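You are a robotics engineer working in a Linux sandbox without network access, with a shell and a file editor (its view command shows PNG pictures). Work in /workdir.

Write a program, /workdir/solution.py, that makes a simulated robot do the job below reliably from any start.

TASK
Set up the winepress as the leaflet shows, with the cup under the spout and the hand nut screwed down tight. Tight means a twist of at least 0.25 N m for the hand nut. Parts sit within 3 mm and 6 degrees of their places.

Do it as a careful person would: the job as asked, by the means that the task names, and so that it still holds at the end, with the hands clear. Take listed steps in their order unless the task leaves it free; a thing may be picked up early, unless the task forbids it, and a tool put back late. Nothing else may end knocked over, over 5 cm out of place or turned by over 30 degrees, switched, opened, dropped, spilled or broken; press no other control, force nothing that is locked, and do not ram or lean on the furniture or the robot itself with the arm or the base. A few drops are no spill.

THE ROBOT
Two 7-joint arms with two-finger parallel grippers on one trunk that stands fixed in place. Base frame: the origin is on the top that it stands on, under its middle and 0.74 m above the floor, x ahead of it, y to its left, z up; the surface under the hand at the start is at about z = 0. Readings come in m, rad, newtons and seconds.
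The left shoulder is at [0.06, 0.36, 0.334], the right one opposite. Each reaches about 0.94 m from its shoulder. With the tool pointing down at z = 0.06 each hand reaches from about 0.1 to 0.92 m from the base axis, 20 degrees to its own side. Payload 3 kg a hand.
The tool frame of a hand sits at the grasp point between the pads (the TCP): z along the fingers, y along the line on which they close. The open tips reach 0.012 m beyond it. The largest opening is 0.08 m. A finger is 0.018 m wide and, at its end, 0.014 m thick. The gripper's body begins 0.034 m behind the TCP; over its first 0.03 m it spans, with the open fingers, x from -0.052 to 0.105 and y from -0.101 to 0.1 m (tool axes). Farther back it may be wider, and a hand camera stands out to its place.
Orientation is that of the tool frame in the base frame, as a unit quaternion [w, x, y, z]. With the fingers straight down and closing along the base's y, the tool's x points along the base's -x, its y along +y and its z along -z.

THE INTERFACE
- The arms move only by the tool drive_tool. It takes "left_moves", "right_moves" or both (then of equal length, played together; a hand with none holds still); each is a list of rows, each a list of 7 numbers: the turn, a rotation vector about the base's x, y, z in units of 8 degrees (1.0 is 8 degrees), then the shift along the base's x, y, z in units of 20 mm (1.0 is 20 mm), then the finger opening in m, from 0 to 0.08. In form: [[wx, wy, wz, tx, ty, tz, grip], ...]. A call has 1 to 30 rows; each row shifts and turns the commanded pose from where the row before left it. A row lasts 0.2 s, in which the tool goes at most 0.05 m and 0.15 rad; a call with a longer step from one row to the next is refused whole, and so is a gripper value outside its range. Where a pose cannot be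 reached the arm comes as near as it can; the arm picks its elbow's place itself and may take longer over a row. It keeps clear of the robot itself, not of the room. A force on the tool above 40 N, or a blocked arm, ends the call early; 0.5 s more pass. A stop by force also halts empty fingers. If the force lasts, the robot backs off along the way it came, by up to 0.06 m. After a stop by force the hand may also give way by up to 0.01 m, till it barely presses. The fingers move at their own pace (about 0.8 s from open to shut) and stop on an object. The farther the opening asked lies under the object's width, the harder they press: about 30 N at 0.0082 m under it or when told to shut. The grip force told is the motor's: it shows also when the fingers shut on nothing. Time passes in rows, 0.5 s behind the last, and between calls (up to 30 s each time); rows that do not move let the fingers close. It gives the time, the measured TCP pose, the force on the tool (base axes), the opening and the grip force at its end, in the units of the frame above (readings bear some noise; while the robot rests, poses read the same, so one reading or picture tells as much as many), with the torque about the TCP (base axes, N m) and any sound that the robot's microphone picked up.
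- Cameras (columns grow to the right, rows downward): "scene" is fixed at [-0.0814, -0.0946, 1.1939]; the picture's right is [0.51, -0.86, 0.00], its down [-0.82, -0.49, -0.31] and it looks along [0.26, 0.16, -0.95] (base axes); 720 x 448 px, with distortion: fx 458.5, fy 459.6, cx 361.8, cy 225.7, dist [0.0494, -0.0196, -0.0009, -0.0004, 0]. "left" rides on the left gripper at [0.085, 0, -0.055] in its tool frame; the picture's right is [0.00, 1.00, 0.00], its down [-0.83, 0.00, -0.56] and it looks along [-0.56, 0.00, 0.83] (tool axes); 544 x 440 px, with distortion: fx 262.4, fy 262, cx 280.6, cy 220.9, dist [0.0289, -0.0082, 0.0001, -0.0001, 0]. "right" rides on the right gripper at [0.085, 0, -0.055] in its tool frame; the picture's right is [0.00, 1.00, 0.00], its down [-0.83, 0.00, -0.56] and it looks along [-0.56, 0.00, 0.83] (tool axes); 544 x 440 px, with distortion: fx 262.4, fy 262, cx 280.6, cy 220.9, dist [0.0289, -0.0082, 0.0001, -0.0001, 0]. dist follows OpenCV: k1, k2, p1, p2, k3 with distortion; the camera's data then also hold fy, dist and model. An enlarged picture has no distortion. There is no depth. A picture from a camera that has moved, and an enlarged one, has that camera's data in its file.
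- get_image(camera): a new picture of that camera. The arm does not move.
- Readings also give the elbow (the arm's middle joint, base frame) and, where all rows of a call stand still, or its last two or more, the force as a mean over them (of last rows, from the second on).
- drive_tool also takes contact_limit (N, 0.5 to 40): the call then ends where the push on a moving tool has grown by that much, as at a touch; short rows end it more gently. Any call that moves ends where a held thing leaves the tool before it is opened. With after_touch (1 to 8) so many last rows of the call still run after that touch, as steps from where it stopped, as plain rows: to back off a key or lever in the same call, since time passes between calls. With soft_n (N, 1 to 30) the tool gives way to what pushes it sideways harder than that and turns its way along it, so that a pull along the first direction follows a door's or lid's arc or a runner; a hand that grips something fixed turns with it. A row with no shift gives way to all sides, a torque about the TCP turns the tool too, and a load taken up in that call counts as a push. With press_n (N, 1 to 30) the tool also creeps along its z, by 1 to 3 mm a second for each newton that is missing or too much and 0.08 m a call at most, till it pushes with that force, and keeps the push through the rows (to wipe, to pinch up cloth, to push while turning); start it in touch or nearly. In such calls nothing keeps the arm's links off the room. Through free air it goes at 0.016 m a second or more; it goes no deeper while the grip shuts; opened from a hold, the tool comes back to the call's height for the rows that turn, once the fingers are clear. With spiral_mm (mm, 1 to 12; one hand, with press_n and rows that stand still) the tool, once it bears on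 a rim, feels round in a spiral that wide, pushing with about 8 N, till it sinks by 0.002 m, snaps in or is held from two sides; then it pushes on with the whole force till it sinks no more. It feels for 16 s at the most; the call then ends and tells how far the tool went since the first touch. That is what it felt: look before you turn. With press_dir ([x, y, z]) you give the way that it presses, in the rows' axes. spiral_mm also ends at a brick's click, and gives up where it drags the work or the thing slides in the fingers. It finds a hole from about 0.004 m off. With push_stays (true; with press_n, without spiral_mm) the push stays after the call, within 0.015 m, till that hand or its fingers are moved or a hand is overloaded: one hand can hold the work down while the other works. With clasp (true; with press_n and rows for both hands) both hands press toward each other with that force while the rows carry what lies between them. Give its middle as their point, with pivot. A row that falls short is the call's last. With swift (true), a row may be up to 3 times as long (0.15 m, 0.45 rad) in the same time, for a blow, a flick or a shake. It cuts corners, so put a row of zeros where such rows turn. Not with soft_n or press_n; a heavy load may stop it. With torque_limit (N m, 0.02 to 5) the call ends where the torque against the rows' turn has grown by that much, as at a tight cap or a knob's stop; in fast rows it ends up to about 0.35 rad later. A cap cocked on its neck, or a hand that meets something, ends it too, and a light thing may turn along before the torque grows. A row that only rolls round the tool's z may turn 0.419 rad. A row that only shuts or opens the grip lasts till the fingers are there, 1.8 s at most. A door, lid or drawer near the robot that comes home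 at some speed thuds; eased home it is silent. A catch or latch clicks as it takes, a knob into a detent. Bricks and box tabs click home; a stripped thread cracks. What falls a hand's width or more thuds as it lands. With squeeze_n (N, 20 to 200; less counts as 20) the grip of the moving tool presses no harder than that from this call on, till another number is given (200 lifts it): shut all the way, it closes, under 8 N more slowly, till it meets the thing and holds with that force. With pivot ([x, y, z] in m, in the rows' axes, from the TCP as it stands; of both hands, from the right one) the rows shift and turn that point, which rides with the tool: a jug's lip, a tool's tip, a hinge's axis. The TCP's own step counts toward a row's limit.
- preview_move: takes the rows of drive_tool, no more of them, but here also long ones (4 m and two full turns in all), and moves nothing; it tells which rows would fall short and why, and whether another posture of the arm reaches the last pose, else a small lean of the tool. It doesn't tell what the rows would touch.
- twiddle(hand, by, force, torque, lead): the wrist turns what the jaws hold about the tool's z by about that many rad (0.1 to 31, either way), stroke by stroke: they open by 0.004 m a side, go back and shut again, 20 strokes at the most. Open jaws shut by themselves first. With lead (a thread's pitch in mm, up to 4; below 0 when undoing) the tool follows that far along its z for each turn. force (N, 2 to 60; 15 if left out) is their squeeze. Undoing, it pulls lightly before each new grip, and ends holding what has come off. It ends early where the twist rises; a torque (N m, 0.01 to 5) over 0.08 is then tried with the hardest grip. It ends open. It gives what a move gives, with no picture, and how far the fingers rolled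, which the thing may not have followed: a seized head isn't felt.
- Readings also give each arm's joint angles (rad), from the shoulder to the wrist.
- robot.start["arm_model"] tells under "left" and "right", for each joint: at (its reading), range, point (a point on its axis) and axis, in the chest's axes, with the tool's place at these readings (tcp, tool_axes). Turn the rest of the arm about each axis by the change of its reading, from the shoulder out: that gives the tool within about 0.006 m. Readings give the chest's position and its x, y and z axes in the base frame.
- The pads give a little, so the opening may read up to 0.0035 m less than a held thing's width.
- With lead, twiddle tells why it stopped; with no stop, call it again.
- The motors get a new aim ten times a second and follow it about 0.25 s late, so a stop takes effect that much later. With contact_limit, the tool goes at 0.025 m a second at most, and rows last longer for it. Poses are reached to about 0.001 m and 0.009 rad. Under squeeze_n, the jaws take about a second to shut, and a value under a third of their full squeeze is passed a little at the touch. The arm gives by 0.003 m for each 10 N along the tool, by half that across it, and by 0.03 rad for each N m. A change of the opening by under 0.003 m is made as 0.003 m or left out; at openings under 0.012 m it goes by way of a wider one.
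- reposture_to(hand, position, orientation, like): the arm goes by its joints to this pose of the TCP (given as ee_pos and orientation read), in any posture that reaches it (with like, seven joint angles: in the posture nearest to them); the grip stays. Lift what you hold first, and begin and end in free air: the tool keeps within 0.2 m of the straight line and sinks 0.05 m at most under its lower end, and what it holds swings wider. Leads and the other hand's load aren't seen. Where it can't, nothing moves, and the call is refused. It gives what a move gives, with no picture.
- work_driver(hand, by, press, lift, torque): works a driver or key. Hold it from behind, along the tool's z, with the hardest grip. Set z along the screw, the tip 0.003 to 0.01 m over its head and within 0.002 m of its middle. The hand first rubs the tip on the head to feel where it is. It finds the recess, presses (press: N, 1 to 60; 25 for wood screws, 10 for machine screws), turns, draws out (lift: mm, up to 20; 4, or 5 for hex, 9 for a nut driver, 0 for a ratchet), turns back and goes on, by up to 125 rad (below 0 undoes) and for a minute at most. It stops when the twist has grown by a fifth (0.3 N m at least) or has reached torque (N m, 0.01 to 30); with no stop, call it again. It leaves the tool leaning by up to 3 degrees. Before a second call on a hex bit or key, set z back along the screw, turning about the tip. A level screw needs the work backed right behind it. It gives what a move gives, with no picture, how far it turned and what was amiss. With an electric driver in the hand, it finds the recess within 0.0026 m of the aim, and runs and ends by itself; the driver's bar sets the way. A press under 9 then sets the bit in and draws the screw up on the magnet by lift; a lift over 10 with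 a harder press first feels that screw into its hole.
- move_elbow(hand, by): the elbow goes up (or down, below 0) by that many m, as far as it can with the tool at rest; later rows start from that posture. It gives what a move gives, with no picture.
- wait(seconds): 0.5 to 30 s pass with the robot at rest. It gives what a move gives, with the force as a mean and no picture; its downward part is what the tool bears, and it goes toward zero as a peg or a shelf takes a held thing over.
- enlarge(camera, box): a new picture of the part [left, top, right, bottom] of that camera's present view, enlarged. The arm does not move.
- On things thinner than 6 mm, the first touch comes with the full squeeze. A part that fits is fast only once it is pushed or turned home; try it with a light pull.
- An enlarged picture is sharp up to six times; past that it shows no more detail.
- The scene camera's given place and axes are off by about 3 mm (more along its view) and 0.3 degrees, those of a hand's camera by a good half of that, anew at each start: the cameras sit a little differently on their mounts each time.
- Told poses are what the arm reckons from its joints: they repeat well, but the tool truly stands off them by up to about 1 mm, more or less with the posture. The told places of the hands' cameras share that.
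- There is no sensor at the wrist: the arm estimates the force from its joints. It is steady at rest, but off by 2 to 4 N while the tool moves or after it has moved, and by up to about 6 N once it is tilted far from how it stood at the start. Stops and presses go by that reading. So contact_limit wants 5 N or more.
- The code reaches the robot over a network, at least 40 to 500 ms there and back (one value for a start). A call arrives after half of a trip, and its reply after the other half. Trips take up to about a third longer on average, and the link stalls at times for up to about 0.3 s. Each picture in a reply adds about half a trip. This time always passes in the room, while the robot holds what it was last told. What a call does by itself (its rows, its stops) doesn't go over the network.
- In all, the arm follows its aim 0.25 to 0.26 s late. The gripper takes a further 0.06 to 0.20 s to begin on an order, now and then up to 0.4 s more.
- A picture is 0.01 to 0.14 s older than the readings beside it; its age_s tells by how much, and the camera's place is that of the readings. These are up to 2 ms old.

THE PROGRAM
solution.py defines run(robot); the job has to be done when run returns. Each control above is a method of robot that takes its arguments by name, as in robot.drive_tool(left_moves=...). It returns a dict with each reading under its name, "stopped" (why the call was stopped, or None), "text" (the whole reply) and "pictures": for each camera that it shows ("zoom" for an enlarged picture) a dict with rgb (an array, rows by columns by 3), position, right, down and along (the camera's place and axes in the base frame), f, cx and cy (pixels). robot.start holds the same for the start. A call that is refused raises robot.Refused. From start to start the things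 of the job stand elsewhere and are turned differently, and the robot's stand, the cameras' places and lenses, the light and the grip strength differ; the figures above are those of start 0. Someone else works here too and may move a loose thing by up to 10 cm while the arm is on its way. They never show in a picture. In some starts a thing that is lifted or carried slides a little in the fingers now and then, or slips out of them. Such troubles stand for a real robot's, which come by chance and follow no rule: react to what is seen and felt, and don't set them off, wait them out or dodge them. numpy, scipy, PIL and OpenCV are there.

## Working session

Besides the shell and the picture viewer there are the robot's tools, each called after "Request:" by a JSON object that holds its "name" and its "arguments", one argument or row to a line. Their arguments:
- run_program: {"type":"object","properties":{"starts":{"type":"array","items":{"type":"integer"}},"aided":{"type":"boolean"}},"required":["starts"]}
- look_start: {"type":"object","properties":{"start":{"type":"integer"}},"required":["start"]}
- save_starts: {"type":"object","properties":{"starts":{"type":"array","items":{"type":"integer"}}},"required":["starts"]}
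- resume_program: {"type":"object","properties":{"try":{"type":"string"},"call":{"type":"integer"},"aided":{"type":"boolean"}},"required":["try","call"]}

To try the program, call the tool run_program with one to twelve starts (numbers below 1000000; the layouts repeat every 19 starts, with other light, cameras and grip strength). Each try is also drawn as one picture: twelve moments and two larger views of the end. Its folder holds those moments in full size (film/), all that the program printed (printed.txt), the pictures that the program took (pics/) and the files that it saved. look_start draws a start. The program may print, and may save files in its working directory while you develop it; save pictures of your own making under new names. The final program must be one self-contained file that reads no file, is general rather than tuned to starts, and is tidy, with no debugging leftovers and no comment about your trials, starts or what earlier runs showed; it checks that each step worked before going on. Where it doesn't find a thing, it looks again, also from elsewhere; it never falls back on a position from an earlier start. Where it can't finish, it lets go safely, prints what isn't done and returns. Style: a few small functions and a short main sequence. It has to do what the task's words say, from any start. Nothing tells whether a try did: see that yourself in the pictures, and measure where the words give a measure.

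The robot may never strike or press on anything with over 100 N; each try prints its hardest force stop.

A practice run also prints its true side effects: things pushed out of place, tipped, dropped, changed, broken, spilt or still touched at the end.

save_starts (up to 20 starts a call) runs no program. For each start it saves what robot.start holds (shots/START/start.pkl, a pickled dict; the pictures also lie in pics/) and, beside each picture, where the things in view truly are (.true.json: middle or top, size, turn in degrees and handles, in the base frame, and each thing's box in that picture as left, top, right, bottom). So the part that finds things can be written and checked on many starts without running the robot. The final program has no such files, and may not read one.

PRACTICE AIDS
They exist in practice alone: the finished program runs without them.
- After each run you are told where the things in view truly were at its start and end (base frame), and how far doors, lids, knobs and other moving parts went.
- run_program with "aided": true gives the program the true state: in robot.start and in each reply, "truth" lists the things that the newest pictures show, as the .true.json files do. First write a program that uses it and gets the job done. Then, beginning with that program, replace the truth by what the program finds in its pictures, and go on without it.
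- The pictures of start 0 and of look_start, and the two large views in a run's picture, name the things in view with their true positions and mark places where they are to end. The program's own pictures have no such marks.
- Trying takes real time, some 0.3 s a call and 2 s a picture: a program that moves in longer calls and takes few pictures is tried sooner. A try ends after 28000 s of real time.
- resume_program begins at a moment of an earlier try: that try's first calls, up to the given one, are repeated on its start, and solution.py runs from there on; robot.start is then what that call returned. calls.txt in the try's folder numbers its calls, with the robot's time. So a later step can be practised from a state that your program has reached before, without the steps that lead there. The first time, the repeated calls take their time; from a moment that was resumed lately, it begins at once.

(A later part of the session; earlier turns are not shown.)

```bash
cd /workdir && ls && wc -l src/*.py && cat mk.sh && cat src/a_geom.py src/b_vis.py
```

```text
dev
mk.sh
my
pics
runs
shots
solution.py
src
src_015
src_019
src_022
src_028
start0
  200 src/a_geom.py
  203 src/b_vis.py
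  128 src/c_find.py
  116 src/d_parts.py
  188 src/e_arm.py
   99 src/f_hand.py
  169 src/g_bench.py
  125 src/h_look.py
  369 src/i_work.py
 1597 total
#!/bin/sh
cd /workdir; cat src/[a-z]_*.py > solution.py
[ "$1" = final ] || cat dev/hook.py >> solution.py
python -m pyflakes solution.py 2>/dev/null | head; python -c "import ast;ast.parse(open('/workdir/solution.py').read())"; wc -l solution.py
"""Sets up the winepress: cup, half boards, two layers of blocks, plate, washer and hand nut.

Lengths are in metres, angles in radians, and poses are 4 x 4 matrices in the base frame.
"""
from contextlib import suppress
from dataclasses import dataclass
from functools import cached_property
from itertools import chain, product

import cv2
import numpy as np
from scipy import ndimage
from scipy.linalg import eigh
from scipy.optimize import least_squares
from scipy.sparse.csgraph import shortest_path
from scipy.spatial import ConvexHull, cKDTree
from scipy.spatial.transform import Rotation

MM = 0.001
DEG = np.pi / 180
UP = np.array([0.0, 0.0, 1.0])
HANDS = ("left", "right")


# ---------------------------------------------------------------- poses and shapes

def frame(position=(0, 0, 0), turn=(0, 0, 0)):
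    pose = np.eye(4)
    pose[:3, :3], pose[:3, 3] = Rotation.from_rotvec(turn).as_matrix(), position
    return pose


def flat(x=0.0, y=0.0, z=0.0, yaw=0.0):
    return frame((x, y, z), (0, 0, yaw))


def tool(x, y, z, yaw=0.0, lean=0.0):
    """A hand that points down; its wrist leans toward the yaw's heading, away from its camera."""
    return flat(x, y, z, yaw) @ frame(turn=(0, np.pi + lean, 0))


def shifted(pose, by):
    return frame(by) @ pose


def apply(pose, points):
    return points @ pose[:3, :3].T + pose[:3, 3]


def inverse(pose):
    return np.linalg.inv(pose)


def yaw_of(pose):
    return np.arctan2(pose[1, 0], pose[0, 0])


def turn_between(a, b):
    return Rotation.from_matrix(b[:3, :3] @ a[:3, :3].T).as_rotvec()


def gap(a, b):
    return np.linalg.norm(a[:3, 3] - b[:3, 3])


def tilt_of(pose):
    return np.arccos(np.clip(pose[2, 2], -1, 1))


def unit(vectors):
    return vectors / (np.linalg.norm(vectors, axis=-1, keepdims=True) + 1e-12)


def box(x0, x1, y0, y1, z0, z1):
    """Corners of a box; like the other building blocks it takes millimetres."""
    return np.array(list(product((x0, x1), (y0, y1), (z0, z1)))) * MM


def circle(radius, z, x=0.0, y=0.0, start=0.0, end=2 * np.pi, count=49):
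    angle = np.linspace(start, end, count)
    return np.c_[x + radius * np.cos(angle), y + radius * np.sin(angle), np.full(count, z)] * MM


def disc(radius, z0, z1, **where):
    return np.r_[circle(radius, z0, **where), circle(radius, z1, **where)]


def around(solid, count):
    return [apply(flat(yaw=2 * np.pi * i / count), solid) for i in range(count)]


def mirrored(solid):
    return [solid, solid * (-1, 1, 1)]


def spaced(a, b, step):
    count = max(1, round(np.linalg.norm(b - a) / step))
    return a + (np.arange(count)[:, None] + 0.5) / count * (b - a)


class Shape:
    """A union of convex solids, with points along its edges and along the lines drawn on it.

    rim is the width of the blue band along its upper edge, if it has one.
    """

    def __init__(self, solids, lines=(), step=1.5 * MM, rim=0.0):
        hulls = [ConvexHull(solid) for solid in solids]
        self.planes = [np.unique(hull.equations.round(7), axis=0) for hull in hulls]
        self.solids, self.corners, self.rim = solids, np.concatenate(solids), rim
        self.middle = (self.corners.min(0) + self.corners.max(0)) / 2
        self.radius = np.linalg.norm(self.corners - self.middle, axis=1).max()
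        rows = []
        for hull in hulls:
            for i, k in np.argwhere(hull.neighbors > np.arange(len(hull.neighbors))[:, None]):
                faces = hull.equations[[i, hull.neighbors[i, k]], :3]
                if faces[0] @ faces[1] < 0.9999:
                    a, b = hull.points[np.delete(hull.simplices[i], k)]
                    rows += [(point, unit(b - a), *faces) for point in spaced(a, b, step)]
        rows = np.array(rows)
        point, one, other = rows[:, 0], rows[:, 2], rows[:, 3]
        sides = (one - other, other - one, one + other)
        filled = sum(self.distance(point + 0.3 * MM * unit(side)) < -0.1 * MM for side in sides)
        self.sharp = (one * other).sum(1) < 0.85
        keep = np.where(self.sharp, filled % 2 == 0, filled == 0)
        drawn = [(point, unit(b - a), (0, 0, 0), (0, 0, 0))
                 for line in lines for a, b in zip(line, line[1:]) for point in spaced(a, b, step)]
        self.edges = np.concatenate([rows[keep], np.reshape(drawn, (-1, 4, 3))])
        self.sharp = np.r_[self.sharp[keep], np.ones(len(drawn), bool)]

    @cached_property
    def skin(self):
        """About sixty points spread over the edges."""
        return self.edges[::len(self.edges) // 60 + 1, 0]

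    def distance(self, points):
        """A lower bound of each point's distance from the shape, negative inside."""
        return np.min([(points @ planes[:, :3].T + planes[:, 3]).max(-1) for planes in self.planes], axis=0)

    def hides(self, eye, points, margin=-0.1 * MM):
        """Which points cannot be seen from the eye because the shape is in the way."""
        hidden = np.zeros(len(points), bool)
        for planes in self.planes:
            height = points @ planes[:, :3].T + planes[:, 3] - margin
            slope = (eye - points) @ planes[:, :3].T
            crossing = -height / np.where(np.abs(slope) < 1e-12, 1e-12, slope)
            enters = np.where(slope < 0, crossing, 0).max(1)
            hidden |= np.maximum(enters, 0) < np.minimum(np.where(slope < 0, 1, crossing).min(1), 1)
        return hidden

    def outline(self, eye):
        """Points and directions of the edges that show from the eye."""
        point, along, one, other = self.edges.transpose(1, 0, 2)
        front, back = (((eye - point) * face).sum(1) >= 0 for face in (one, other))
        shows = np.flatnonzero(np.where(self.sharp, front | back, front != back))
        shows = shows[~self.hides(eye, point[shows])]
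        return point[shows], along[shows]


def line(*points):
    return np.array(points) * MM


PRESS = Shape(
    [box(-114.6, 193.3, -104.3, 104.3, 0, 12), disc(99.6, 61.6, 81.2), box(95, 131, -10.8, 10.8, 60, 72),
     disc(77.8, 84.5, 96), disc(66.7, 96, 140), *around(box(68.8, 76.6, -9.9, 9.9, 96, 164.8), 20),
     np.r_[disc(8, 139, 245), circle(6, 247)]],
    [circle(32.2, 12, x=146.4), circle(34, 12, x=146.4), circle(95, 81.2), circle(77.8, 138.6), circle(77.8, 151.2)],
    step=3 * MM)
HALF_BOARD = Shape(
    [disc(66.3, 0, 14, start=0.0377, end=np.pi - 0.0377, count=33),
     np.r_[box(-19, 19, 26.5, 40.5, 14, 25), box(-16, 16, 26.5, 40.5, 25, 30)],
     *mirrored(np.r_[box(41.4, 50, 7.5, 29.5, 14, 14), box(44, 50, 7.5, 29.5, 14, 20)])],
    [circle(9.5, 14, start=0.27, end=np.pi - 0.27, count=13)])
BLOCK = Shape(
    [box(-50, 50, -10, 10, 4, 22),
     *[np.r_[box(*wide, -10, 10, low, low), box(*narrow, -10, 10, high, high)]
       for wide, narrow in (((-19.5, 19.5), (-17.6, 17.6)), ((40.7, 50), (42.5, 50)), ((-40.7, -50), (-42.5, -50)))
       for low, high in ((4, 0), (22, 26))]])
PLATE = Shape([disc(43, 0, 6.5), disc(18, 6.5, 21)], [circle(8.8, 21)])
WASHER = Shape([disc(18, 0, 7)], [circle(10, 7)])
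PEG_REST = Shape([disc(42, 0, 2, count=13), disc(7, 2, 13, count=13)], step=1)
NUT = Shape([disc(24, 8, 24), disc(15, 0, 8),
             *around(np.r_[disc(5.8, 9.7, 22.3, x=22.6, count=17), disc(4.2, 8, 24, x=22.6, count=17)], 6)],
            [circle(8.5, 24), circle(10, 0)])
CUP = Shape([np.concatenate([circle(*ring, count=33) for ring in ((25, 0), (26.8, 0.5), (28, 1.8), (28.5, 3.5), (28.7, 38.8))])],
            rim=2.4 * MM)
LEAFLET = Shape(
    [np.r_[box(-210, 210, -96, -94, 3, 3), box(-210, 210, 52.4, 54.4, 265, 266)]],
    [line((50, -90.6, 14), (152, -90.6, 14), (152, -57.6, 72.5), (50, -57.6, 72.5), (50, -90.6, 14))], step=6 * MM)
FINGER = Shape([box(-9, 9, 0, 15, -6, 12), np.r_[box(-9, 9, 7, 15, -6, -6), box(-11, 11, 12, 27, -40, -25)]], step=5 * MM)
PRESS_BULK = Shape([box(-115, 194, -105, 105, 0, 8.5), disc(101, 12, 82, count=25), box(95, 131, -11, 11, 60, 72),
                    disc(79, 82, 140, count=25), *around(box(68, 77, -21, 21, 140, 165), 12),
                    disc(8, 140, 247, count=13)], step=1)
LEAFLET_BULK = Shape([np.r_[box(-210, 210, -96, 96, 0, 3), box(-210, 210, 52, 56, 265, 266)]], step=1)
WALL = Shape([box(0, 300, -1500, 1500, -100, 1500)], step=1)
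ARM_BASE = Shape([np.r_[disc(80, 0, 60, count=13), circle(60, 140, count=13), box(-110, 65, -108, 108, 0, 30)],
                  disc(60, 140, 390, count=13), box(-50, 50, -125, 125, 275, 385)], step=1)
POLE = Shape([disc(48, 0, 70, count=13), box(-125, 68, -25, 25, 65, 120),
              np.r_[circle(19, 100, x=-5, count=9), circle(19, 1100, x=-205, count=9)]], step=1)


# ---------------------------------------------------------------- pictures

TABLE_TINT = np.array([5.0, 0.06, 0.17])
TABLE_COLOUR = (-0.1, -0.01, 0.01), (0.6, 0.05, 0.05)
WALL_COLOUR = (-0.6, -0.23, 0.07), (0.8, 0.07, 0.15)
POMACE_COLOUR = (-1.2, 0.5, -0.6), (0.6, 0.3, 0.25)


@dataclass(eq=False)
class Thing:
    shape: Shape
    pose: np.ndarray
    score: float = 1.0

    @property
    def middle(self):
        return apply(self.pose, self.shape.middle)

    def distance(self, points):
        return self.shape.distance(apply(inverse(self.pose), points))

    def hides(self, eye, points, margin=0.5 * MM):
        back = inverse(self.pose)
        return self.shape.hides(apply(back, eye), apply(back, points), margin)


def turned(thing, turn, shift=0):
    """The thing's pose after a turn about its middle, and a shift."""
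    return frame(thing.middle + shift, turn) @ frame(-thing.middle) @ thing.pose


def gradient(image, blur):
    """Slopes along the rows and columns, per length of the blur."""
    smooth = cv2.GaussianBlur(image, (0, 0), blur)
    return [cv2.Sobel(smooth, cv2.CV_32F, *way, scale=blur / 8) for way in ((1, 0), (0, 1))]


def camera_pose(data):
    pose = np.eye(4)
    pose[:3] = np.transpose([data[key] for key in ("right", "down", "along", "position")])
    return pose


class Picture:
    """An undistorted picture, the camera's pose, and the things known to block its view."""

    def __init__(self, data, pose, blockers=()):
        self.data, self.pose, self.eye, self.blockers = data, pose, pose[:3, 3], list(blockers)
        self.focus, self.centre = data["f"], np.array([data["cx"], data["cy"]])
        self.rgb = np.asarray(data["rgb"], np.float32)
        self.size = np.array(self.rgb.shape[1::-1])

    def relative_to(self, origin):
        """The same picture, with all places told in that frame."""
        back = inverse(origin)
        return Picture(self.data, back @ self.pose, [Thing(each.shape, back @ each.pose) for each in self.blockers])

    def project(self, points):
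        local = (points - self.eye) @ self.pose[:3, :3]
        return self.centre + self.focus * local[..., :2] / np.maximum(local[..., 2:], 1e-4)

    def covers(self, pixels, border=3):
        return ((pixels >= border) & (pixels < self.size - 1 - border)).all(-1)

    def pixels_per_metre(self, point):
        return self.focus / ((point - self.eye) @ self.pose[:3, 2])

    def shows(self, points, others=()):
        seen = self.covers(self.project(points))
        for thing in [*self.blockers, *others]:
            seen[seen] = ~thing.hides(self.eye, points[seen])
        return seen

    def has_good_view(self, thing, others=(), share=0.95):
        line_of_sight = self.eye - thing.middle
        return (np.linalg.norm(line_of_sight) < 0.8 and unit(line_of_sight)[2] > 0.45
                and self.shows(apply(thing.pose, thing.shape.corners), others).mean() >= share)

    def edges_of(self, thing, others=()):
        """The thing's edge points in view (in its own frame), and their normals in the picture."""
        local, along = thing.shape.outline(apply(inverse(thing.pose), self.eye))
        points = apply(thing.pose, local)
        run = self.project(apply(thing.pose, local + 0.1 * MM * along)) - self.project(points)
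        seen = self.shows(points, others)
        return local[seen], unit(run[seen])[:, ::-1] * (1, -1)

    def slopes(self, thing, grain=0.0):
        """The colours' slopes along the rows and columns, fit for finding the thing to within the grain.

        A blue rim is made to count as one edge, along its middle.
        """
        scale = np.clip(self.pixels_per_metre(thing.middle), 0, 12 / MM)
        blur, rim = max(1.0, 0.6 * grain * scale), thing.shape.rim * scale
        colours = np.sqrt(self.rgb + 10)
        if not rim:
            return gradient(colours, blur)
        blue = cv2.GaussianBlur(colours[..., 2] - colours[..., 0], (0, 0), max(0.5, rim / 8))
        band = cv2.morphologyEx(blue, cv2.MORPH_TOPHAT, np.ones((2 * int(rim) + 3,) * 2))
        blur = 0.7 * max(blur, rim / 3)
        bends = gradient(np.dstack(gradient(band, blur)), blur)
        crest = bends[0][..., :1] + bends[1][..., 1:] < 0
        beside = cv2.dilate(cv2.GaussianBlur(band, (0, 0), blur), np.ones((2 * int(3 * blur) + 1,) * 2))[..., None] < 0.4
        return [np.dstack([24 * bend * crest, slope * beside]) for bend, slope in zip(bends, gradient(colours, blur))]

    def mask(self, things):
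        mask = np.zeros(self.rgb.shape[:2], np.uint8)
        for thing in things:
            for solid in thing.shape.solids:
                points = apply(thing.pose, solid)
                points = points[(points - self.eye) @ self.pose[:3, 2] > 0.01]
                if len(points) > 2:
                    cv2.fillConvexPoly(mask, cv2.convexHull(self.project(points).round().astype(np.int32)), 1)
        return mask

    @cached_property
    def tints(self):
        """Brightness, red over green and green over blue, each against the table's own."""
        red, green, blue = np.log(cv2.GaussianBlur(self.rgb, (0, 0), 0.7) + 3).transpose(2, 0, 1)
        tints = np.dstack([green, red - green, green - blue])
        beige = (np.abs(tints - TABLE_TINT) < (0.7, 0.09, 0.1)).all(-1)
        return tints - (np.median(tints[beige], axis=0) if beige.mean() > 0.03 else TABLE_TINT)

    def likeness(self, colour):
        usual, spread = colour
        return np.exp(-0.5 * (np.square((self.tints - usual) / spread).sum(-1) / 2) ** 2).astype(np.float32)


def sample(image, pixels):
    pixels = pixels.astype(np.float32)
    return cv2.remap(image, pixels[..., 0], pixels[..., 1], cv2.INTER_LINEAR, borderMode=cv2.BORDER_REPLICATE)


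def edge_strength(slopes, pixels, normals):
    """How clearly an edge runs through the pixels, square to the normals; from 0 to 1."""
    sx, sy = (sample(slope, pixels) for slope in slopes)
    nx, ny = normals[:, None, :1], normals[:, None, 1:]
    across, aslant = (np.linalg.norm(part, axis=-1) for part in (sx * nx + sy * ny, sx * ny - sy * nx))
    strength = np.maximum(across - aslant, 0)
    return strength / (strength + 0.25)


def search(picture, thing, reach, yaws=(0,), others=(), grain=1.5 * MM):
    """The level shift and turn of the thing at which its edges meet the picture's best."""
    slopes = picture.slopes(thing, grain)
    steps = np.arange(-round(reach / grain), round(reach / grain) + 1) * grain
    shifts = np.array([(x, y, 0) for x, y in product(steps, steps) if np.hypot(x, y) <= reach + grain / 2])
    best = Thing(thing.shape, thing.pose, 0.0)
    for yaw in yaws:
        pose = turned(thing, yaw * UP)
        local, normals = picture.edges_of(Thing(thing.shape, pose), others)
        if len(local) < 20:
            continue
        thin = slice(None, None, len(local) // 250 + 1)
        pixels = picture.project(apply(pose, local[thin])[:, None] + shifts)
        scores = (edge_strength(slopes, pixels, normals[thin]) * picture.covers(pixels)).mean(0)
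        if scores.max() > best.score:
            best = Thing(thing.shape, shifted(pose, shifts[scores.argmax()]), scores.max())
    return best


def nearest_edges(slopes, pixels, normals, spread):
    """For each point, the distance along its normal to a near and clear edge, and how clear that is."""
    steps = np.arange(-np.ceil(2.5 * spread), np.ceil(2.5 * spread) + 1)
    profile = edge_strength(slopes, pixels[:, None] + steps[:, None] * normals[:, None], normals)
    before, peak, after = profile[:, :-2], profile[:, 1:-1], profile[:, 2:]
    merit = peak * ((peak >= before) & (peak > after)) * np.exp(-0.5 * (steps[1:-1] / spread) ** 2)
    at = np.arange(len(pixels)), merit.argmax(1)
    fraction = 0.5 * (before - after)[at] / np.minimum((before + after - 2 * peak)[at], -1e-6)
    return steps[1:-1][at[1]] + np.clip(fraction, -0.5, 0.5), peak[at] * (merit[at] > 0)


def fit(picture, thing, slack, others=(), reach=2 * MM):
    """Refines a pose on the picture's edges.

    slack tells how far it may well be off: along the base's x, y, z, then about them.
    The score is the share of the thing's edges that the picture bears out; less if those all run one way.
    """
    slopes, scale = picture.slopes(thing), picture.pixels_per_metre(thing.middle)
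    change, stiffness, pose = np.zeros(6), np.diag(1 / np.square(slack)), thing.pose
    fine = max(1.5, thing.shape.rim * scale / 2)
    for i, spread in enumerate(np.geomspace(np.clip(reach * scale, 2, 30), fine, 8).tolist() + [fine] * 2):
        if i % 4 == 0:
            local, normals = picture.edges_of(Thing(thing.shape, pose), others)
            if len(local) < 20:
                return Thing(thing.shape, pose, 0.0)
        points = apply(pose, local)
        pixels = picture.project(points)
        miss, clear = nearest_edges(slopes, pixels, normals, spread)
        pull = np.stack([((picture.project(points + 1e-5 * axis) - pixels) * normals).sum(1) / 1e-5
                         for axis in np.eye(3)], axis=1)
        effect = np.c_[pull, np.cross(points - apply(pose, thing.shape.middle), pull)]
        step = np.zeros(6)
        for _ in range(4):
            weight = (clear / spread / (1 + ((miss - effect @ step) / (0.6 * spread)) ** 2)) ** 2 * 200 / len(miss)
            step = np.linalg.solve(effect.T * weight @ effect + stiffness,
                                   effect.T @ (weight * miss) - stiffness @ change)
        change += step
        pose = turned(thing, change[3:], change[:3])
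    met = (np.abs(miss) < max(fine, 0.35 * MM * scale)) & (clear > 0.25)
    weakest = eigh(normals.T * met @ normals, normals.T @ normals + 1e-6 * np.eye(2), eigvals_only=True)[0]
    return Thing(thing.shape, pose, min(met.mean(), weakest + 0.3))
```

```bash
cd /workdir && cat src/c_find.py src/d_parts.py
```

```text
# ---------------------------------------------------------------- finding things

STANDING = [30 * MM, 30 * MM, 0.3 * MM, 0.1 * DEG, 0.1 * DEG, 20 * DEG]
RAISED = [30 * MM, 30 * MM, 10 * MM, 0.1 * DEG, 0.1 * DEG, 20 * DEG]
LEANING = [30 * MM, 30 * MM, 10 * MM, 15 * DEG, 15 * DEG, 20 * DEG]
TILTS = [(0, 0, 0), *unit(circle(1, 0, count=7)[1:]) * 18 * DEG]
GRID = np.stack(np.meshgrid(np.arange(-0.2, 1.1, 0.004), np.arange(-0.9, 0.9, 0.004), indexing="ij"), -1)


def from_above(picture, image, z):
    """The image's values on GRID at that height; zero where the picture does not reach."""
    pixels = picture.project(np.dstack([GRID, np.full(GRID.shape[:2], z)]))
    return sample(image, pixels) * picture.covers(pixels)


def peaks(values, width, least):
    """The places on GRID where the smoothed values peak, the highest first."""
    smooth = cv2.GaussianBlur(values.astype(np.float32), (0, 0), width / 0.004)
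    found = (smooth > least) & (smooth == ndimage.maximum_filter(smooth, 11))
    return GRID[found][np.argsort(-smooth[found])]


def find_wall(pictures):
    """A frame on the table's far edge, where the green wall begins, with x into the wall."""
    green, border, rise = [], [], []
    for picture in pictures:
        wall = cv2.GaussianBlur(from_above(picture, picture.likeness(WALL_COLOUR), 0), (0, 0), 1.5)
        table = ndimage.binary_dilation(from_above(picture, picture.likeness(TABLE_COLOUR), 0) > 0.2, iterations=5)
        slope = np.dstack(np.gradient(wall))
        steep = table & (np.linalg.norm(slope, axis=-1) > 0.03)
        green.append(GRID[wall > 0.6]), border.append(GRID[steep]), rise.append(slope[steep])
    green, border, rise = (np.concatenate(each) for each in (green, border, rise))
    bounds, best = np.arange(0.3, 1.3, 0.004), (15, None)
    for yaw in np.arange(-80, 80, 0.5) * DEG:
        way = np.array([np.cos(yaw), np.sin(yaw)])
        edge = np.histogram(border @ way, bounds, weights=(rise @ way) * (unit(rise) @ way > 0.9))[0]
        merit = np.convolve(edge, (1, 2, 1), "same") - 0.01 * np.searchsorted(np.sort(green @ way), bounds[1:] - 0.02)
        if merit.max() > best[0]:
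            best = merit.max(), flat(yaw=yaw) @ flat(x=bounds[merit.argmax()])
    return best[1]


def find_press(picture):
    for spot in peaks(from_above(picture, picture.likeness(POMACE_COLOUR), 0.14), 0.04, 0.25)[:1]:
        basket = search(picture, Thing(PRESS, flat(*spot)), 0.04, np.arange(0, 18, 3) * DEG, grain=3 * MM)
        basket = fit(picture, basket, STANDING, reach=3 * MM)
        return clearest(fit(picture, Thing(PRESS, basket.pose @ flat(yaw=stave * 18 * DEG)), STANDING)
                        for stave in range(20))
    return Thing(PRESS, flat(), 0.0)


def find_leaflet(picture, wall, others):
    """It stands along the wall. The score counts edges out of view as missing."""
    best = Thing(LEAFLET, flat(), 0.0)
    for along in np.arange(-1.1, 1.1, 0.08):
        guess = Thing(LEAFLET, wall @ flat(-0.14, along, 0, -90 * DEG))
        if len(picture.edges_of(guess, others)[0]) > 60:
            found = fit(picture, search(picture, guess, 0.06, np.arange(-9, 10, 3) * DEG, others, 6 * MM),
                        STANDING, others, 6 * MM)
            found.score *= len(picture.edges_of(found, others)[0]) / len(LEAFLET.outline(np.array([0, -1, 1]))[0])
            best = clearest([best, found])
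    return Thing(LEAFLET_BULK, best.pose, best.score)


def clearest(things):
    return max(things, key=lambda thing: thing.score)


def refit(picture, thing, reach, swing=0.0, others=()):
    """Finds a standing thing again, within that reach and swing of where it is thought to be."""
    yaws = np.linspace(-swing, swing, 2 * round(swing / (5 * DEG)) + 1)
    return fit(picture, search(picture, thing, reach, yaws, others, max(1.5 * MM, reach / 10)), STANDING, others)


def lowest(thing):
    return apply(thing.pose, thing.shape.corners)[:, 2].min()


def held_above(picture, thing, floor):
    """The thing, drawn along the line of sight as far as it reaches below the floor; no score if it is far off that."""
    sight, low = picture.eye - thing.middle, lowest(thing) - floor
    pose = shifted(thing.pose, sight * max(0, -low) / sight[2])
    return Thing(thing.shape, pose, thing.score * (-8 * MM < low < 0.02))


def by_its_rim(picture, cup):
    """The cup's outline is the same from both ends; the blue rim tells which end faces the camera.

    The ring printed on the press has much the same outline, but bare wood inside.
    """
    band = np.array([circle(*ring) for ring in product(np.arange(27, 30.5, 0.5), (37.6, 38.8, 40))])
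    near, far = sorted((cup.pose, cup.pose @ frame(2 * CUP.middle, (np.pi, 0, 0))),
                       key=lambda pose: np.linalg.norm(apply(pose, band).mean((0, 1)) - picture.eye))
    blue = sample(picture.tints[..., 1:].sum(-1), picture.project(apply(near, band))).min(0) < -0.3
    wooden = sample(picture.tints[..., 1], picture.project(apply(near, band * (0.6, 0.6, 1)))) > 0.25
    return Thing(CUP, near if blue.mean() > 0.3 else far, cup.score * (wooden.mean() < 0.6))


def locate(picture, guesses, reach, swing, others):
    """The best refit of the guesses, for a part that may also lie on top of something or lean on it."""
    level = [refit(picture, guess, reach, swing, others) for guess in guesses]
    found, floor = clearest(level), max(0, lowest(guesses[0]) - 5 * MM)
    for (slack, tilt), part in product([(RAISED, (0, 0, 0)), *((LEANING, tilt) for tilt in TILTS)], level):
        if found.score < 0.85:
            guess = held_above(picture, Thing(part.shape, turned(part, tilt)), floor)
            freer = held_above(picture, fit(picture, guess, slack, others, 5 * MM), floor)
            if freer.score > max(found.score + 0.08, 0.7):
                found = freer
    return by_its_rim(picture, found) if found.shape is CUP else found


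def tinted_spots(picture, kind, known):
    """The spots on the open table that have the kind's colour."""
    table = cv2.erode((picture.likeness(TABLE_COLOUR) > 0.5).astype(np.uint8), np.ones((7, 7)))
    if table.any():
        cv2.fillConvexPoly(table, cv2.convexHull(cv2.findNonZero(table)), 1)
    free = table > cv2.dilate(picture.mask([*picture.blockers, *known]), np.ones((5, 5)))
    return peaks(from_above(picture, picture.likeness(kind.colour) * free, 0.015), 0.3 * kind.shape.radius, 0.15)[:8]


def candidates(picture, kind, known, spot, reach):
    """A pose for each way in which a part of that kind may be resting within reach of the spot."""
    found = [fit(picture, search(picture, guess, reach, stance.yaws, known, 2.5 * MM), STANDING, known, 3 * MM)
             for stance in kind.stances
             if picture.has_good_view(guess := Thing(kind.shape, flat(*spot) @ stance.pose), known, 0.5)]
    return [guess for guess in found if guess.score > 0.45]


# ---------------------------------------------------------------- the parts and their seats

@dataclass(eq=False)
class Grasp:
    """The hand's pose in a part's frame, the part's width between the pads, and the opening to come in with."""
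    pose: np.ndarray
    width: float
    gape: float


def pinch(width, sole, x=0, y=0, yaw=0, spare=24, *, lean=0):
    """A grasp in mm and degrees: the pads' middle over x, y, and the lowest edge of the finger tips at sole."""
    height = sole + 7 * np.cos(lean * DEG) + 9 * abs(np.sin(lean * DEG))
    pose = tool(x * MM, y * MM, height * MM, yaw * DEG, lean * DEG) @ frame((0, 0, -5 * MM))
    return Grasp(pose, width * MM, min(width + spare, 80) * MM)


def resting(shape, turn=(0, 0, 0)):
    """The pose of a shape that is turned like this and rests on the table, its middle over the origin."""
    pose = frame(turn=turn) @ frame(-shape.middle)
    return shifted(pose, -lowest(Thing(shape, pose)) * UP)


class Stance:
    """A way for a part to rest on the table.

    turns: in how many turns about the vertical it looks the same (0: in any).
    pinches: how to take it, told from the table under its middle; each is tried at all the leans.
    tips: the leans from which it can be tipped over by a quarter turn.
    askew: pinches that will do only for dragging it.
    """

    def __init__(self, shape, turns, pinches, leans=(0, 22, 10, 33, 45, 60, -12, -25), turn=(0, 0, 0), tips=(), askew=()):
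        self.pose, self.turns = resting(shape, np.multiply(turn, DEG)), turns
        self.yaws = np.arange(0, 360 / turns, 8) * DEG if turns else [0]
        self.grasps, self.tips, self.drags = ([pinch(*each, lean=lean) for lean in angles for each in holds]
                                              for holds, angles in ((pinches, leans), (pinches, tips), (askew, (0, 25, 50))))
        for grasp in self.grasps + self.tips + self.drags:
            grasp.pose = inverse(self.pose) @ grasp.pose


@dataclass(eq=False)
class Kind:
    """A kind of loose part. Its first stance is upright; each other one is tipped into the one before."""
    name: str
    shape: Shape
    count: int
    colour: tuple
    stances: list
    squeeze: float = 200

    def stance_of(self, pose):
        return max(self.stances, key=lambda stance: stance.pose[2, :3] @ pose[2, :3])

    def same_poses(self, pose):
        stance = self.stance_of(pose)
        count = stance.turns or 18
        return [pose @ inverse(stance.pose) @ flat(yaw=2 * np.pi * i / count) @ stance.pose for i in range(count)]


ASKEW = [(42, sole, x, 0, yaw) for sole in (7, 16) for x in (-25, 25) for yaw in (-45, 45)]
PLATES = Kind("pressure plate", PLATE, 1, ((-1.3, -0.02, -0.1), (0.35, 0.05, 0.06)), [Stance(PLATE, 0, [(36, 8.5)])])
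NUTS = Kind("hand nut", NUT, 1, ((-0.75, 0.68, -0.02), (0.5, 0.2, 0.1)),
            [Stance(NUT, 6, [(50, 5)]), Stance(NUT, 1, [(57, 14, 0, -4, -90)], turn=(90, 0, 0), tips=(55, 62)),
             Stance(NUT, 6, [(57, 6, 0, 0, -90)], turn=(180, 0, 0), tips=(50, 53))])
HALF_BOARDS = Kind("half board", HALF_BOARD, 2, ((-0.2, 0.22, 0.28), (0.22, 0.05, 0.08)),
                   [Stance(HALF_BOARD, 1, [(width, 15.5, 0, -0.9, yaw + back, spare) for back in (0, 180)
                                           for width, yaw, spare in ((14, 0, 24), (38, 90, 13))])])
BLOCKS = Kind("block", BLOCK, 4, ((-0.7, 0.28, 0.2), (0.35, 0.09, 0.14)),
              [Stance(BLOCK, 2, [(20, 7, x) for x in (0, -35, 35)], askew=ASKEW),
               Stance(BLOCK, 2, [(20, 76, -5)], turn=(0, -90, 0), tips=(-45, -55, -35)),
               Stance(BLOCK, 2, [(26, 2, x) for x in (44, 11, -11)], turn=(90, 0, 0), tips=(45, 55), askew=ASKEW)])
WASHERS = Kind("washer", WASHER, 1, ((-0.2, 0.17, 0.56), (0.4, 0.08, 0.13)),
               [Stance(WASHER, 0, [(36, 1)], (0, 22, 10, 33, 45))])
CUPS = Kind("cup", CUP, 1, ((-0.4, -0.02, -0.09), (0.4, 0.035, 0.045)),
            [Stance(CUP, 0, [(58, 15)]), Stance(CUP, 1, [(58, 18, 3)], turn=(0, 90, 0), tips=(55, 62)),
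             Stance(CUP, 0, [(58, 18)], turn=(0, 180, 0), tips=(55, 62))], squeeze=20)
KINDS = {kind.shape: kind for kind in (PLATES, NUTS, HALF_BOARDS, BLOCKS, WASHERS, CUPS)}


@dataclass(eq=False)
class Step:
    """A step of the leaflet.

    seats: where the parts go, in the press's frame (x from the spindle toward the spout).
    grasps: those that leave the hand room at the seat.
    way: offsets from the seat through which the part comes in; it is aligned at the last one.
    play: by how much the fingers open to let go.
    """
    name: str
    kind: Kind
    seats: list
    grasps: list
    way: list
    play: float = 12 * MM


STEPS = [
    Step("cup under the spout", CUPS, [flat(0.1464, 0, 0.012)], [pinch(58, 15, lean=lean) for lean in (22, 33, 45)],
         [(0.03, 0, 0.075), (0.025, 0, 0.004), (0, 0, 0.004)]),
    Step("half boards", HALF_BOARDS, [flat(yaw=yaw) @ flat(y=0.5 * MM, z=0.14) for yaw in (0, np.pi)],
         [pinch(14, 15.2, 12, 33.5, lean=30), pinch(14, 15.2, -12, 33.5, 180, lean=30)],
         [(0, 0.02, 0.125), (0, 0.02, 0.034), (0, 0.0003, 0.032)], 4 * MM),
    Step("lower blocks", BLOCKS, [flat(0.03, 0, 0.154, np.pi / 2), flat(-0.03, 0, 0.154, np.pi / 2)],
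         [pinch(20, 17.3, 42), pinch(20, 14, 44, lean=20), pinch(20, 13, 46, lean=40)],
         [(0, 0, 0.115), (0, 0, 0.024)], 6 * MM),
    Step("upper blocks", BLOCKS, [flat(0, 0.03, 0.172), flat(0, -0.03, 0.172)],
         [pinch(20, 11, 40), pinch(20, 11, 32, lean=20), pinch(20, 11, 25, lean=45)],
         [(0, 0, 0.097), (0, 0, 0.015)], 6 * MM),
    Step("pressure plate", PLATES, [flat(z=0.198)], PLATES.stances[0].grasps[:2], [(0, 0, 0.087), (0, 0, 0.055)]),
    Step("washer", WASHERS, [flat(z=0.219)], WASHERS.stances[0].grasps[:1], [(0, 0, 0.066), (0, 0, 0.034)]),
    Step("hand nut", NUTS, [flat(z=0.238)], NUTS.stances[0].grasps[:2], [(0, 0, 0.05), (0, 0, 0.015)]),
]
NUT_DOWN = flat(z=0.226)
```

```bash
cd /workdir && cat src/e_arm.py src/f_hand.py
```

```text
# ---------------------------------------------------------------- the arms

EASY = np.array([0, -0.3, 0, 2.3, 0, 1.2, -0.8])
PARKED = np.array([-0.3, -0.8, 0, 1.45, 0, 2.2, -0.8])
CAMERA = frame((0.085, 0, -0.055), (0, -34.17 * DEG, 0)) @ flat(yaw=np.pi / 2)
HAND_SPHERES = np.array(
    [(0, y, z, 21) for y in range(-82, 83, 20) for z in (-54, -85)]
    + [(-36, 0, -57, 21), (-36, 0, -70, 21), (88, 0, -61, 24), (55, 0, -79, 14), (0, 0, -130, 48), (0, 0, -185, 52),
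       (0, 62, -130, 28), (0, -62, -130, 28)]) * MM
FOREARM_SPHERES = np.array([(300, 0, 66), (230, 0, 62), (165, 35, 52), (115, 72, 38), (65, 82, 42), (0, 75, 60),
                            (0, 0, 58)]) * MM
FINGER_SPHERES = np.array([(3, 7.5, 4.5, 7.5), (-3, 7.5, 4.5, 7.5), (0, 9, -7, 9), (0, 16, -22, 12)]) * MM


def fingers(pose, opening):
    return [Thing(FINGER, pose @ flat(yaw=yaw) @ flat(y=opening / 2)) for yaw in (0, np.pi)]


def backed_off(pose):
    return pose @ frame((0, 0, -0.07))


def aimed(orientation, target, distance):
    """The hand's pose, turned like the one given, that puts the target in the middle of its camera's view."""
    return shifted(orientation, target - apply(orientation @ CAMERA, distance * UP))


class Arm:
    """An arm's kinematics, for many postures at once."""

    def __init__(self, start, hand):
        model, chest = start["arm_model"][hand], np.array(start["chest position"])
        self.at, self.limits = np.array(model["at"]), np.transpose(model["range"])
        self.points, self.axes = model["point"] + chest, unit(np.array(model["axis"], float))
        self.side = np.sign(self.axes[0, 2])
        self.tool = frame(model["tcp"] + chest, Rotation.from_matrix(np.transpose(model["tool_axes"])).as_rotvec())

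    def forward(self, postures):
        """The hand's poses, and each joint's place and axis."""
        turn, shift, points, axes = np.tile(np.eye(3), (len(postures), 1, 1)), 0, [], []
        for point, axis, angle in zip(self.points, self.axes, (postures - self.at).T):
            points.append(turn @ point + shift), axes.append(turn @ axis)
            turn = turn @ Rotation.from_rotvec(angle[:, None] * axis).as_matrix()
            shift = points[-1] - turn @ point
        poses = np.tile(np.eye(4), (len(postures), 1, 1))
        poses[:, :3, :3], poses[:, :3, 3] = turn, shift
        return poses @ self.tool, np.stack(points, 1), np.stack(axes, 1)

    def solve(self, postures, goals, rounds):
        """Postures near the given ones that reach the goals, and by how much they miss them."""
        for left in range(rounds, -1, -1):
            poses, points, axes = self.forward(postures)
            turn = Rotation.from_matrix(goals[:, :3, :3] @ poses[:, :3, :3].transpose(0, 2, 1)).as_rotvec()
            miss = np.c_[goals[:, :3, 3] - poses[:, :3, 3], turn]
            if not left:
                return postures, np.abs(miss).max(1)
            moves = np.concatenate([np.cross(axes, poses[:, None, :3, 3] - points), axes], 2)
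            undo = moves @ np.linalg.inv(moves.transpose(0, 2, 1) @ moves + 1e-4 * np.eye(6))
            low, high = np.maximum(0.4 - np.abs(postures[None] - self.limits[:, None]), 0)
            wish = (low - high) * (left > 4)
            step = wish + (undo @ (miss - (wish[:, None] @ moves)[:, 0])[..., None])[..., 0]
            postures = np.clip(postures + step / np.maximum(1, np.abs(step).max(1, keepdims=True) / 0.3), *self.limits)

    def postures_for(self, goals, swivel):
        """Postures that reach the goals, with the elbow swung aside by about the swivel."""
        reach = goals[:, :2, 3] - self.points[0, :2]
        heading, yaw = np.arctan2(reach[:, 1], reach[:, 0]), np.arctan2(-goals[:, 0, 1], goals[:, 1, 1])
        postures = np.tile(EASY + swivel * np.array([-0.9, 0.4 * swivel, 1, 0, -0.5, 0, 0]), (len(goals), 1))
        postures[:, 0] += self.side * heading
        postures[:, 6] += (self.side * (heading - yaw) - EASY[6] + np.pi) % (2 * np.pi) - np.pi
        return self.solve(np.clip(postures, *self.limits), goals, 24)

    def spheres(self, postures, opening, load=None):
        """Centres and radii of spheres that wrap the arm, its hand and what that carries."""
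        poses, points, axes = self.forward(postures)
        jaw = FINGER_SPHERES + (0, opening / 2, 0, 0)
        parts = [HAND_SPHERES, jaw, jaw * (1, -1, 1, 1)]
        if load:
            parts.append(np.c_[apply(load.pose, load.shape.skin), np.zeros(len(load.shape.skin))])
        hand = np.concatenate(parts)
        upper, elbow, wrist, roll = (points[:, i] for i in (2, 3, 5, 6))
        forearm = axes[:, 4] * np.sign(((wrist - elbow) * axes[:, 4]).sum(1, keepdims=True))
        links = [(upper, 0.068), (roll - 0.107 * poses[:, :3, 2], 0.052)]
        links += [(elbow + side * axes[:, 3], 0.066) for side in (-0.055, 0, 0.055)]
        links += [(wrist - back * forearm + self.side * aside * axes[:, 5], radius)
                  for back, aside, radius in FOREARM_SPHERES]
        centres = np.concatenate([hand[:, :3] @ poses[:, :3, :3].transpose(0, 2, 1) + poses[:, None, :3, 3],
                                  np.stack([centre for centre, _ in links], 1)], 1)
        return centres, np.r_[hand[:, 3], [radius for _, radius in links]]


@dataclass
class Mover:
    """Plans for one arm among obstacles, each given with the berth it wants, and the other arm's spheres."""
    arm: Arm
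    opening: float
    load: Thing
    obstacles: list
    other_arm: tuple

    @cached_property
    def other_arm_tree(self):
        return cKDTree(self.other_arm[0][0])

    def clearance(self, postures, floor):
        centres, radii = self.arm.spheres(postures, self.opening, self.load)
        room = np.full(centres.shape[:2], 0.05)
        radii = np.broadcast_to(radii, room.shape)
        for thing, berth in self.obstacles:
            near = np.linalg.norm(centres - thing.middle, axis=-1) - radii < thing.shape.radius + berth + 0.05
            room[near] = np.minimum(room[near], thing.distance(centres[near]) - radii[near] - berth)
        distance, which = self.other_arm_tree.query(centres, 3)
        room = np.minimum(room, (distance - self.other_arm[1][which]).min(-1) - radii - 0.015)
        return np.minimum(room, 5 * (centres[..., 2] - radii - floor)).min(1)

    def trace(self, postures, ways, floor=-5 * MM):
        """Follows each way in straight lines; gives how comfortable that is, or -inf where it cannot be done."""
        trail, worst = [postures], 0
        for a, b in zip(ways.transpose(1, 0, 2, 3), ways.transpose(1, 0, 2, 3)[1:]):
            count = int(np.linalg.norm((b - a)[:, :3, 3], axis=1).max() / 0.04) + 1
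            for share in np.arange(1, count + 1) / count:
                goals = b.copy()
                goals[:, :3, 3] = (a + share * (b - a))[:, :3, 3]
                postures, miss = self.arm.solve(postures, goals, 3)
                trail.append(postures)
                worst = np.maximum(worst, miss)
        trail = np.array(trail)
        slack = np.minimum(trail - self.arm.limits[0] - (0, 0, 0, 0.35, 0, 0, 0), self.arm.limits[1] - trail).min((0, 2))
        able = (worst < MM) & (slack > 0.04)
        room = np.full(len(ways), -1.0)
        if able.any():
            room[able] = self.clearance(trail[:, able].reshape(-1, 7), floor).reshape(len(trail), -1).min(0)
        comfort = np.minimum(slack / 0.3, 1) + np.minimum(room / 0.015, 1) - 0.1 * np.abs(trail[-1][:, [2, 4]]).sum(1)
        return np.where(able & (room > 0), comfort, -np.inf)

    def rate(self, ways):
        """For each way, the comfort of the best posture to begin it in, and that posture."""
        ways = np.array(ways)
        comforts, starts = np.full(len(ways), -np.inf), np.zeros((len(ways), 7))
        for swivel in (0, 0.7, -0.7, 1.5, -1.5):
            postures, miss = self.arm.postures_for(ways[:, 0], swivel)
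            tried = np.flatnonzero((miss < MM) & (comforts < 1.5))
            if len(tried):
                comfort = self.trace(postures[tried], ways[tried])
                better = tried[comfort > comforts[tried]]
                comforts[tried], starts[better] = np.maximum(comforts[tried], comfort), postures[better]
        return comforts, starts

    def strain(self, a, b, floor, least_room):
        """The cost of going from one posture to another: for passing close to things, and for carrying high."""
        postures = np.linspace(a, b, 33)
        room, places = self.clearance(postures, floor), self.arm.forward(postures)[0][:, :3, 3]
        if room.min() < least_room:
            return np.inf
        toll = np.maximum(1 - room / 0.03, 0) + places[:, 2] * bool(self.load)
        return 15 * toll @ np.linalg.norm(np.gradient(places, axis=0), axis=1)

    def waypoints(self, start, goal):
        """The start, the goal, and postures to go by: backed off, raised to several levels, and folded up."""
        seeds = np.array([start, goal, (start + goal) / 2])
        poses = self.arm.forward(seeds)[0]
        heights, nodes = poses[:, 2, 3], [seeds[:2], self.arm.solve(seeds, backed_off(poses), 12)[0]]
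        for rise, level in ((0.02, heights[:2].max()), (0.04, 0.12), (0.07, 0.2), (0.1, 0.33), (0.15, 0.45)):
            raised = poses.copy()
            raised[:, 2, 3] = np.maximum(heights + rise, level)
            nodes.append(self.arm.solve(seeds, raised, 12)[0])
        return np.concatenate([*nodes, [np.r_[seed[0], PARKED[1:6], seed[6]] for seed in seeds], [PARKED, EASY]])

    def route(self, start, goal, floor):
        """Postures to go through, joint by joint, from the start to the goal; None if there is no free route."""
        nodes = self.waypoints(start, goal)
        least_room = np.full(len(nodes), 8 * MM)
        least_room[:2] = np.minimum(8 * MM, self.clearance(nodes[:2], floor) - 2 * MM)
        cost, checked = 0.4 + np.abs(nodes[:, None] - nodes).max(-1), set()
        while True:
            length, before = shortest_path(cost, return_predecessors=True, indices=0)
            if np.isinf(length[1]):
                return None
            route = [1]
            while route[0] != 0:
                route.insert(0, before[route[0]])
            if not (fresh := set(zip(route, route[1:])) - checked):
                return nodes[route[1:]]
            for a, b in fresh:
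                cost[b, a] = cost[a, b] = cost[a, b] + self.strain(nodes[a], nodes[b], floor, least_room[[a, b]].min())
                checked |= {(a, b), (b, a)}


# ---------------------------------------------------------------- the robot's controls

class Trouble(Exception):
    """Something did not go as planned; the message tells what."""


class Stuck(Exception):
    """Trying again will not help."""


class Hand:
    """An arm with its gripper and camera.

    load: what it holds, in the tool's frame. way_out: the poses that lead from where it is back into free air.
    mount: how its camera sits off its told place. drift: how the pose reading is off the camera's steadier one.
    """

    def __init__(self, robot, name):
        self.robot, self.name, self.arm = robot, name, Arm(robot.start, name)
        self.readings, self.lens = dict(robot.start), robot.start["pictures"][name]
        self.opening, self.load, self.lost_at, self.way_out = 0.08, None, None, []
        self.mount, self.drift = np.eye(4), np.eye(4)
        self.attempt, self.failures = None, []

    def call(self, control, **arguments):
        """Runs a control; gives why it was stopped, or None."""
        try:
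            self.readings.update(getattr(self.robot, control)(**arguments))
        except self.robot.Refused as refusal:
            raise Trouble(f"{control} was refused: {refusal}") from None
        stopped = self.readings["stopped"]
        if self.load and ("left the tool" in (stopped or "") or self.is_empty):
            self.readings.update(self.robot.wait(seconds=2))
            name = KINDS[self.load.shape].name
            if self.is_empty:
                self.load, self.lost_at = None, self.pose[:2, 3]
            raise Trouble(f"the {name} slipped in the {self.name} hand" + " and fell" * (not self.load))
        return stopped

    def reading(self, name):
        return np.array(self.readings[f"{self.name}_{name}"])

    @property
    def posture(self):
        return self.reading("joint angles")

    @property
    def pose(self):
        turn = Rotation.from_quat(np.roll(self.reading("orientation"), -1)).as_rotvec()
        return frame(self.reading("ee_pos"), turn) @ self.drift

    @property
    def is_empty(self):
        return self.reading("grip_width") < 4 * MM

    @property
    def held(self):
        return Thing(self.load.shape, self.pose @ self.load.pose)

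    def drive(self, goal, **guards):
        """Goes straight to the goal, slowing down toward it."""
        turn, shift = turn_between(self.pose, goal), (goal - self.pose)[:3, 3]
        count = min(int(max(np.linalg.norm(shift) / 0.012, np.linalg.norm(turn) / 0.045)) + 3, 30)
        rows = [[*(share * turn / (8 * DEG)).tolist(), *(share * shift / 0.02).tolist(), self.opening]
                for share in -np.diff(np.linspace(1, 0, count + 1) ** 2.5)]
        return self.call("drive_tool", **{f"{self.name}_moves": rows}, **guards)

    def feel(self, goal):
        """Goes toward the goal till it is there or touches something; gives the distance left."""
        for _ in range(4):
            before = self.pose
            if not self.drive(goal, contact_limit=8) or gap(before, self.pose) < 1.5 * MM:
                break
        return gap(self.pose, goal)

    def grip(self, opening, **limits):
        self.opening = float(min(opening, 0.08))
        self.call("drive_tool", **{f"{self.name}_moves": [[0, 0, 0, 0, 0, 0, self.opening]]}, **limits)

    def jump(self, posture):
        goal, self.drift = self.arm.forward(posture[None])[0][0], np.eye(4)
        return self.call("reposture_to", hand=self.name, position=goal[:3, 3].tolist(), like=posture.tolist(),
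                         orientation=np.roll(Rotation.from_matrix(goal[:3, :3]).as_quat(), 1).tolist())

    def picture(self, thing=None):
        """The camera's whole view, or the part of it around the thing."""
        size = np.array(np.shape(self.lens["rgb"])[1::-1])
        middle, half = size / 2, size / 2
        if thing:
            pixels = Picture(self.lens, self.pose @ CAMERA).project(apply(thing.pose, thing.shape.corners))
            low, high = np.clip(pixels.min(0), 0, size), np.clip(pixels.max(0), 0, size)
            half = half * np.clip(1.35 * ((high - low) / size).max(), 0.2, 1)
            middle = np.clip((low + high) / 2, half, size - half)
        self.call("enlarge", camera=self.name, box=np.r_[middle - half, middle + half].round().astype(int).tolist())
        data = self.readings["pictures"]["zoom"]
        self.drift = self.drift @ inverse(self.pose) @ camera_pose(data) @ inverse(CAMERA)
        return Picture(data, camera_pose(data) @ self.mount, fingers(self.pose, self.reading("grip_width")))
```

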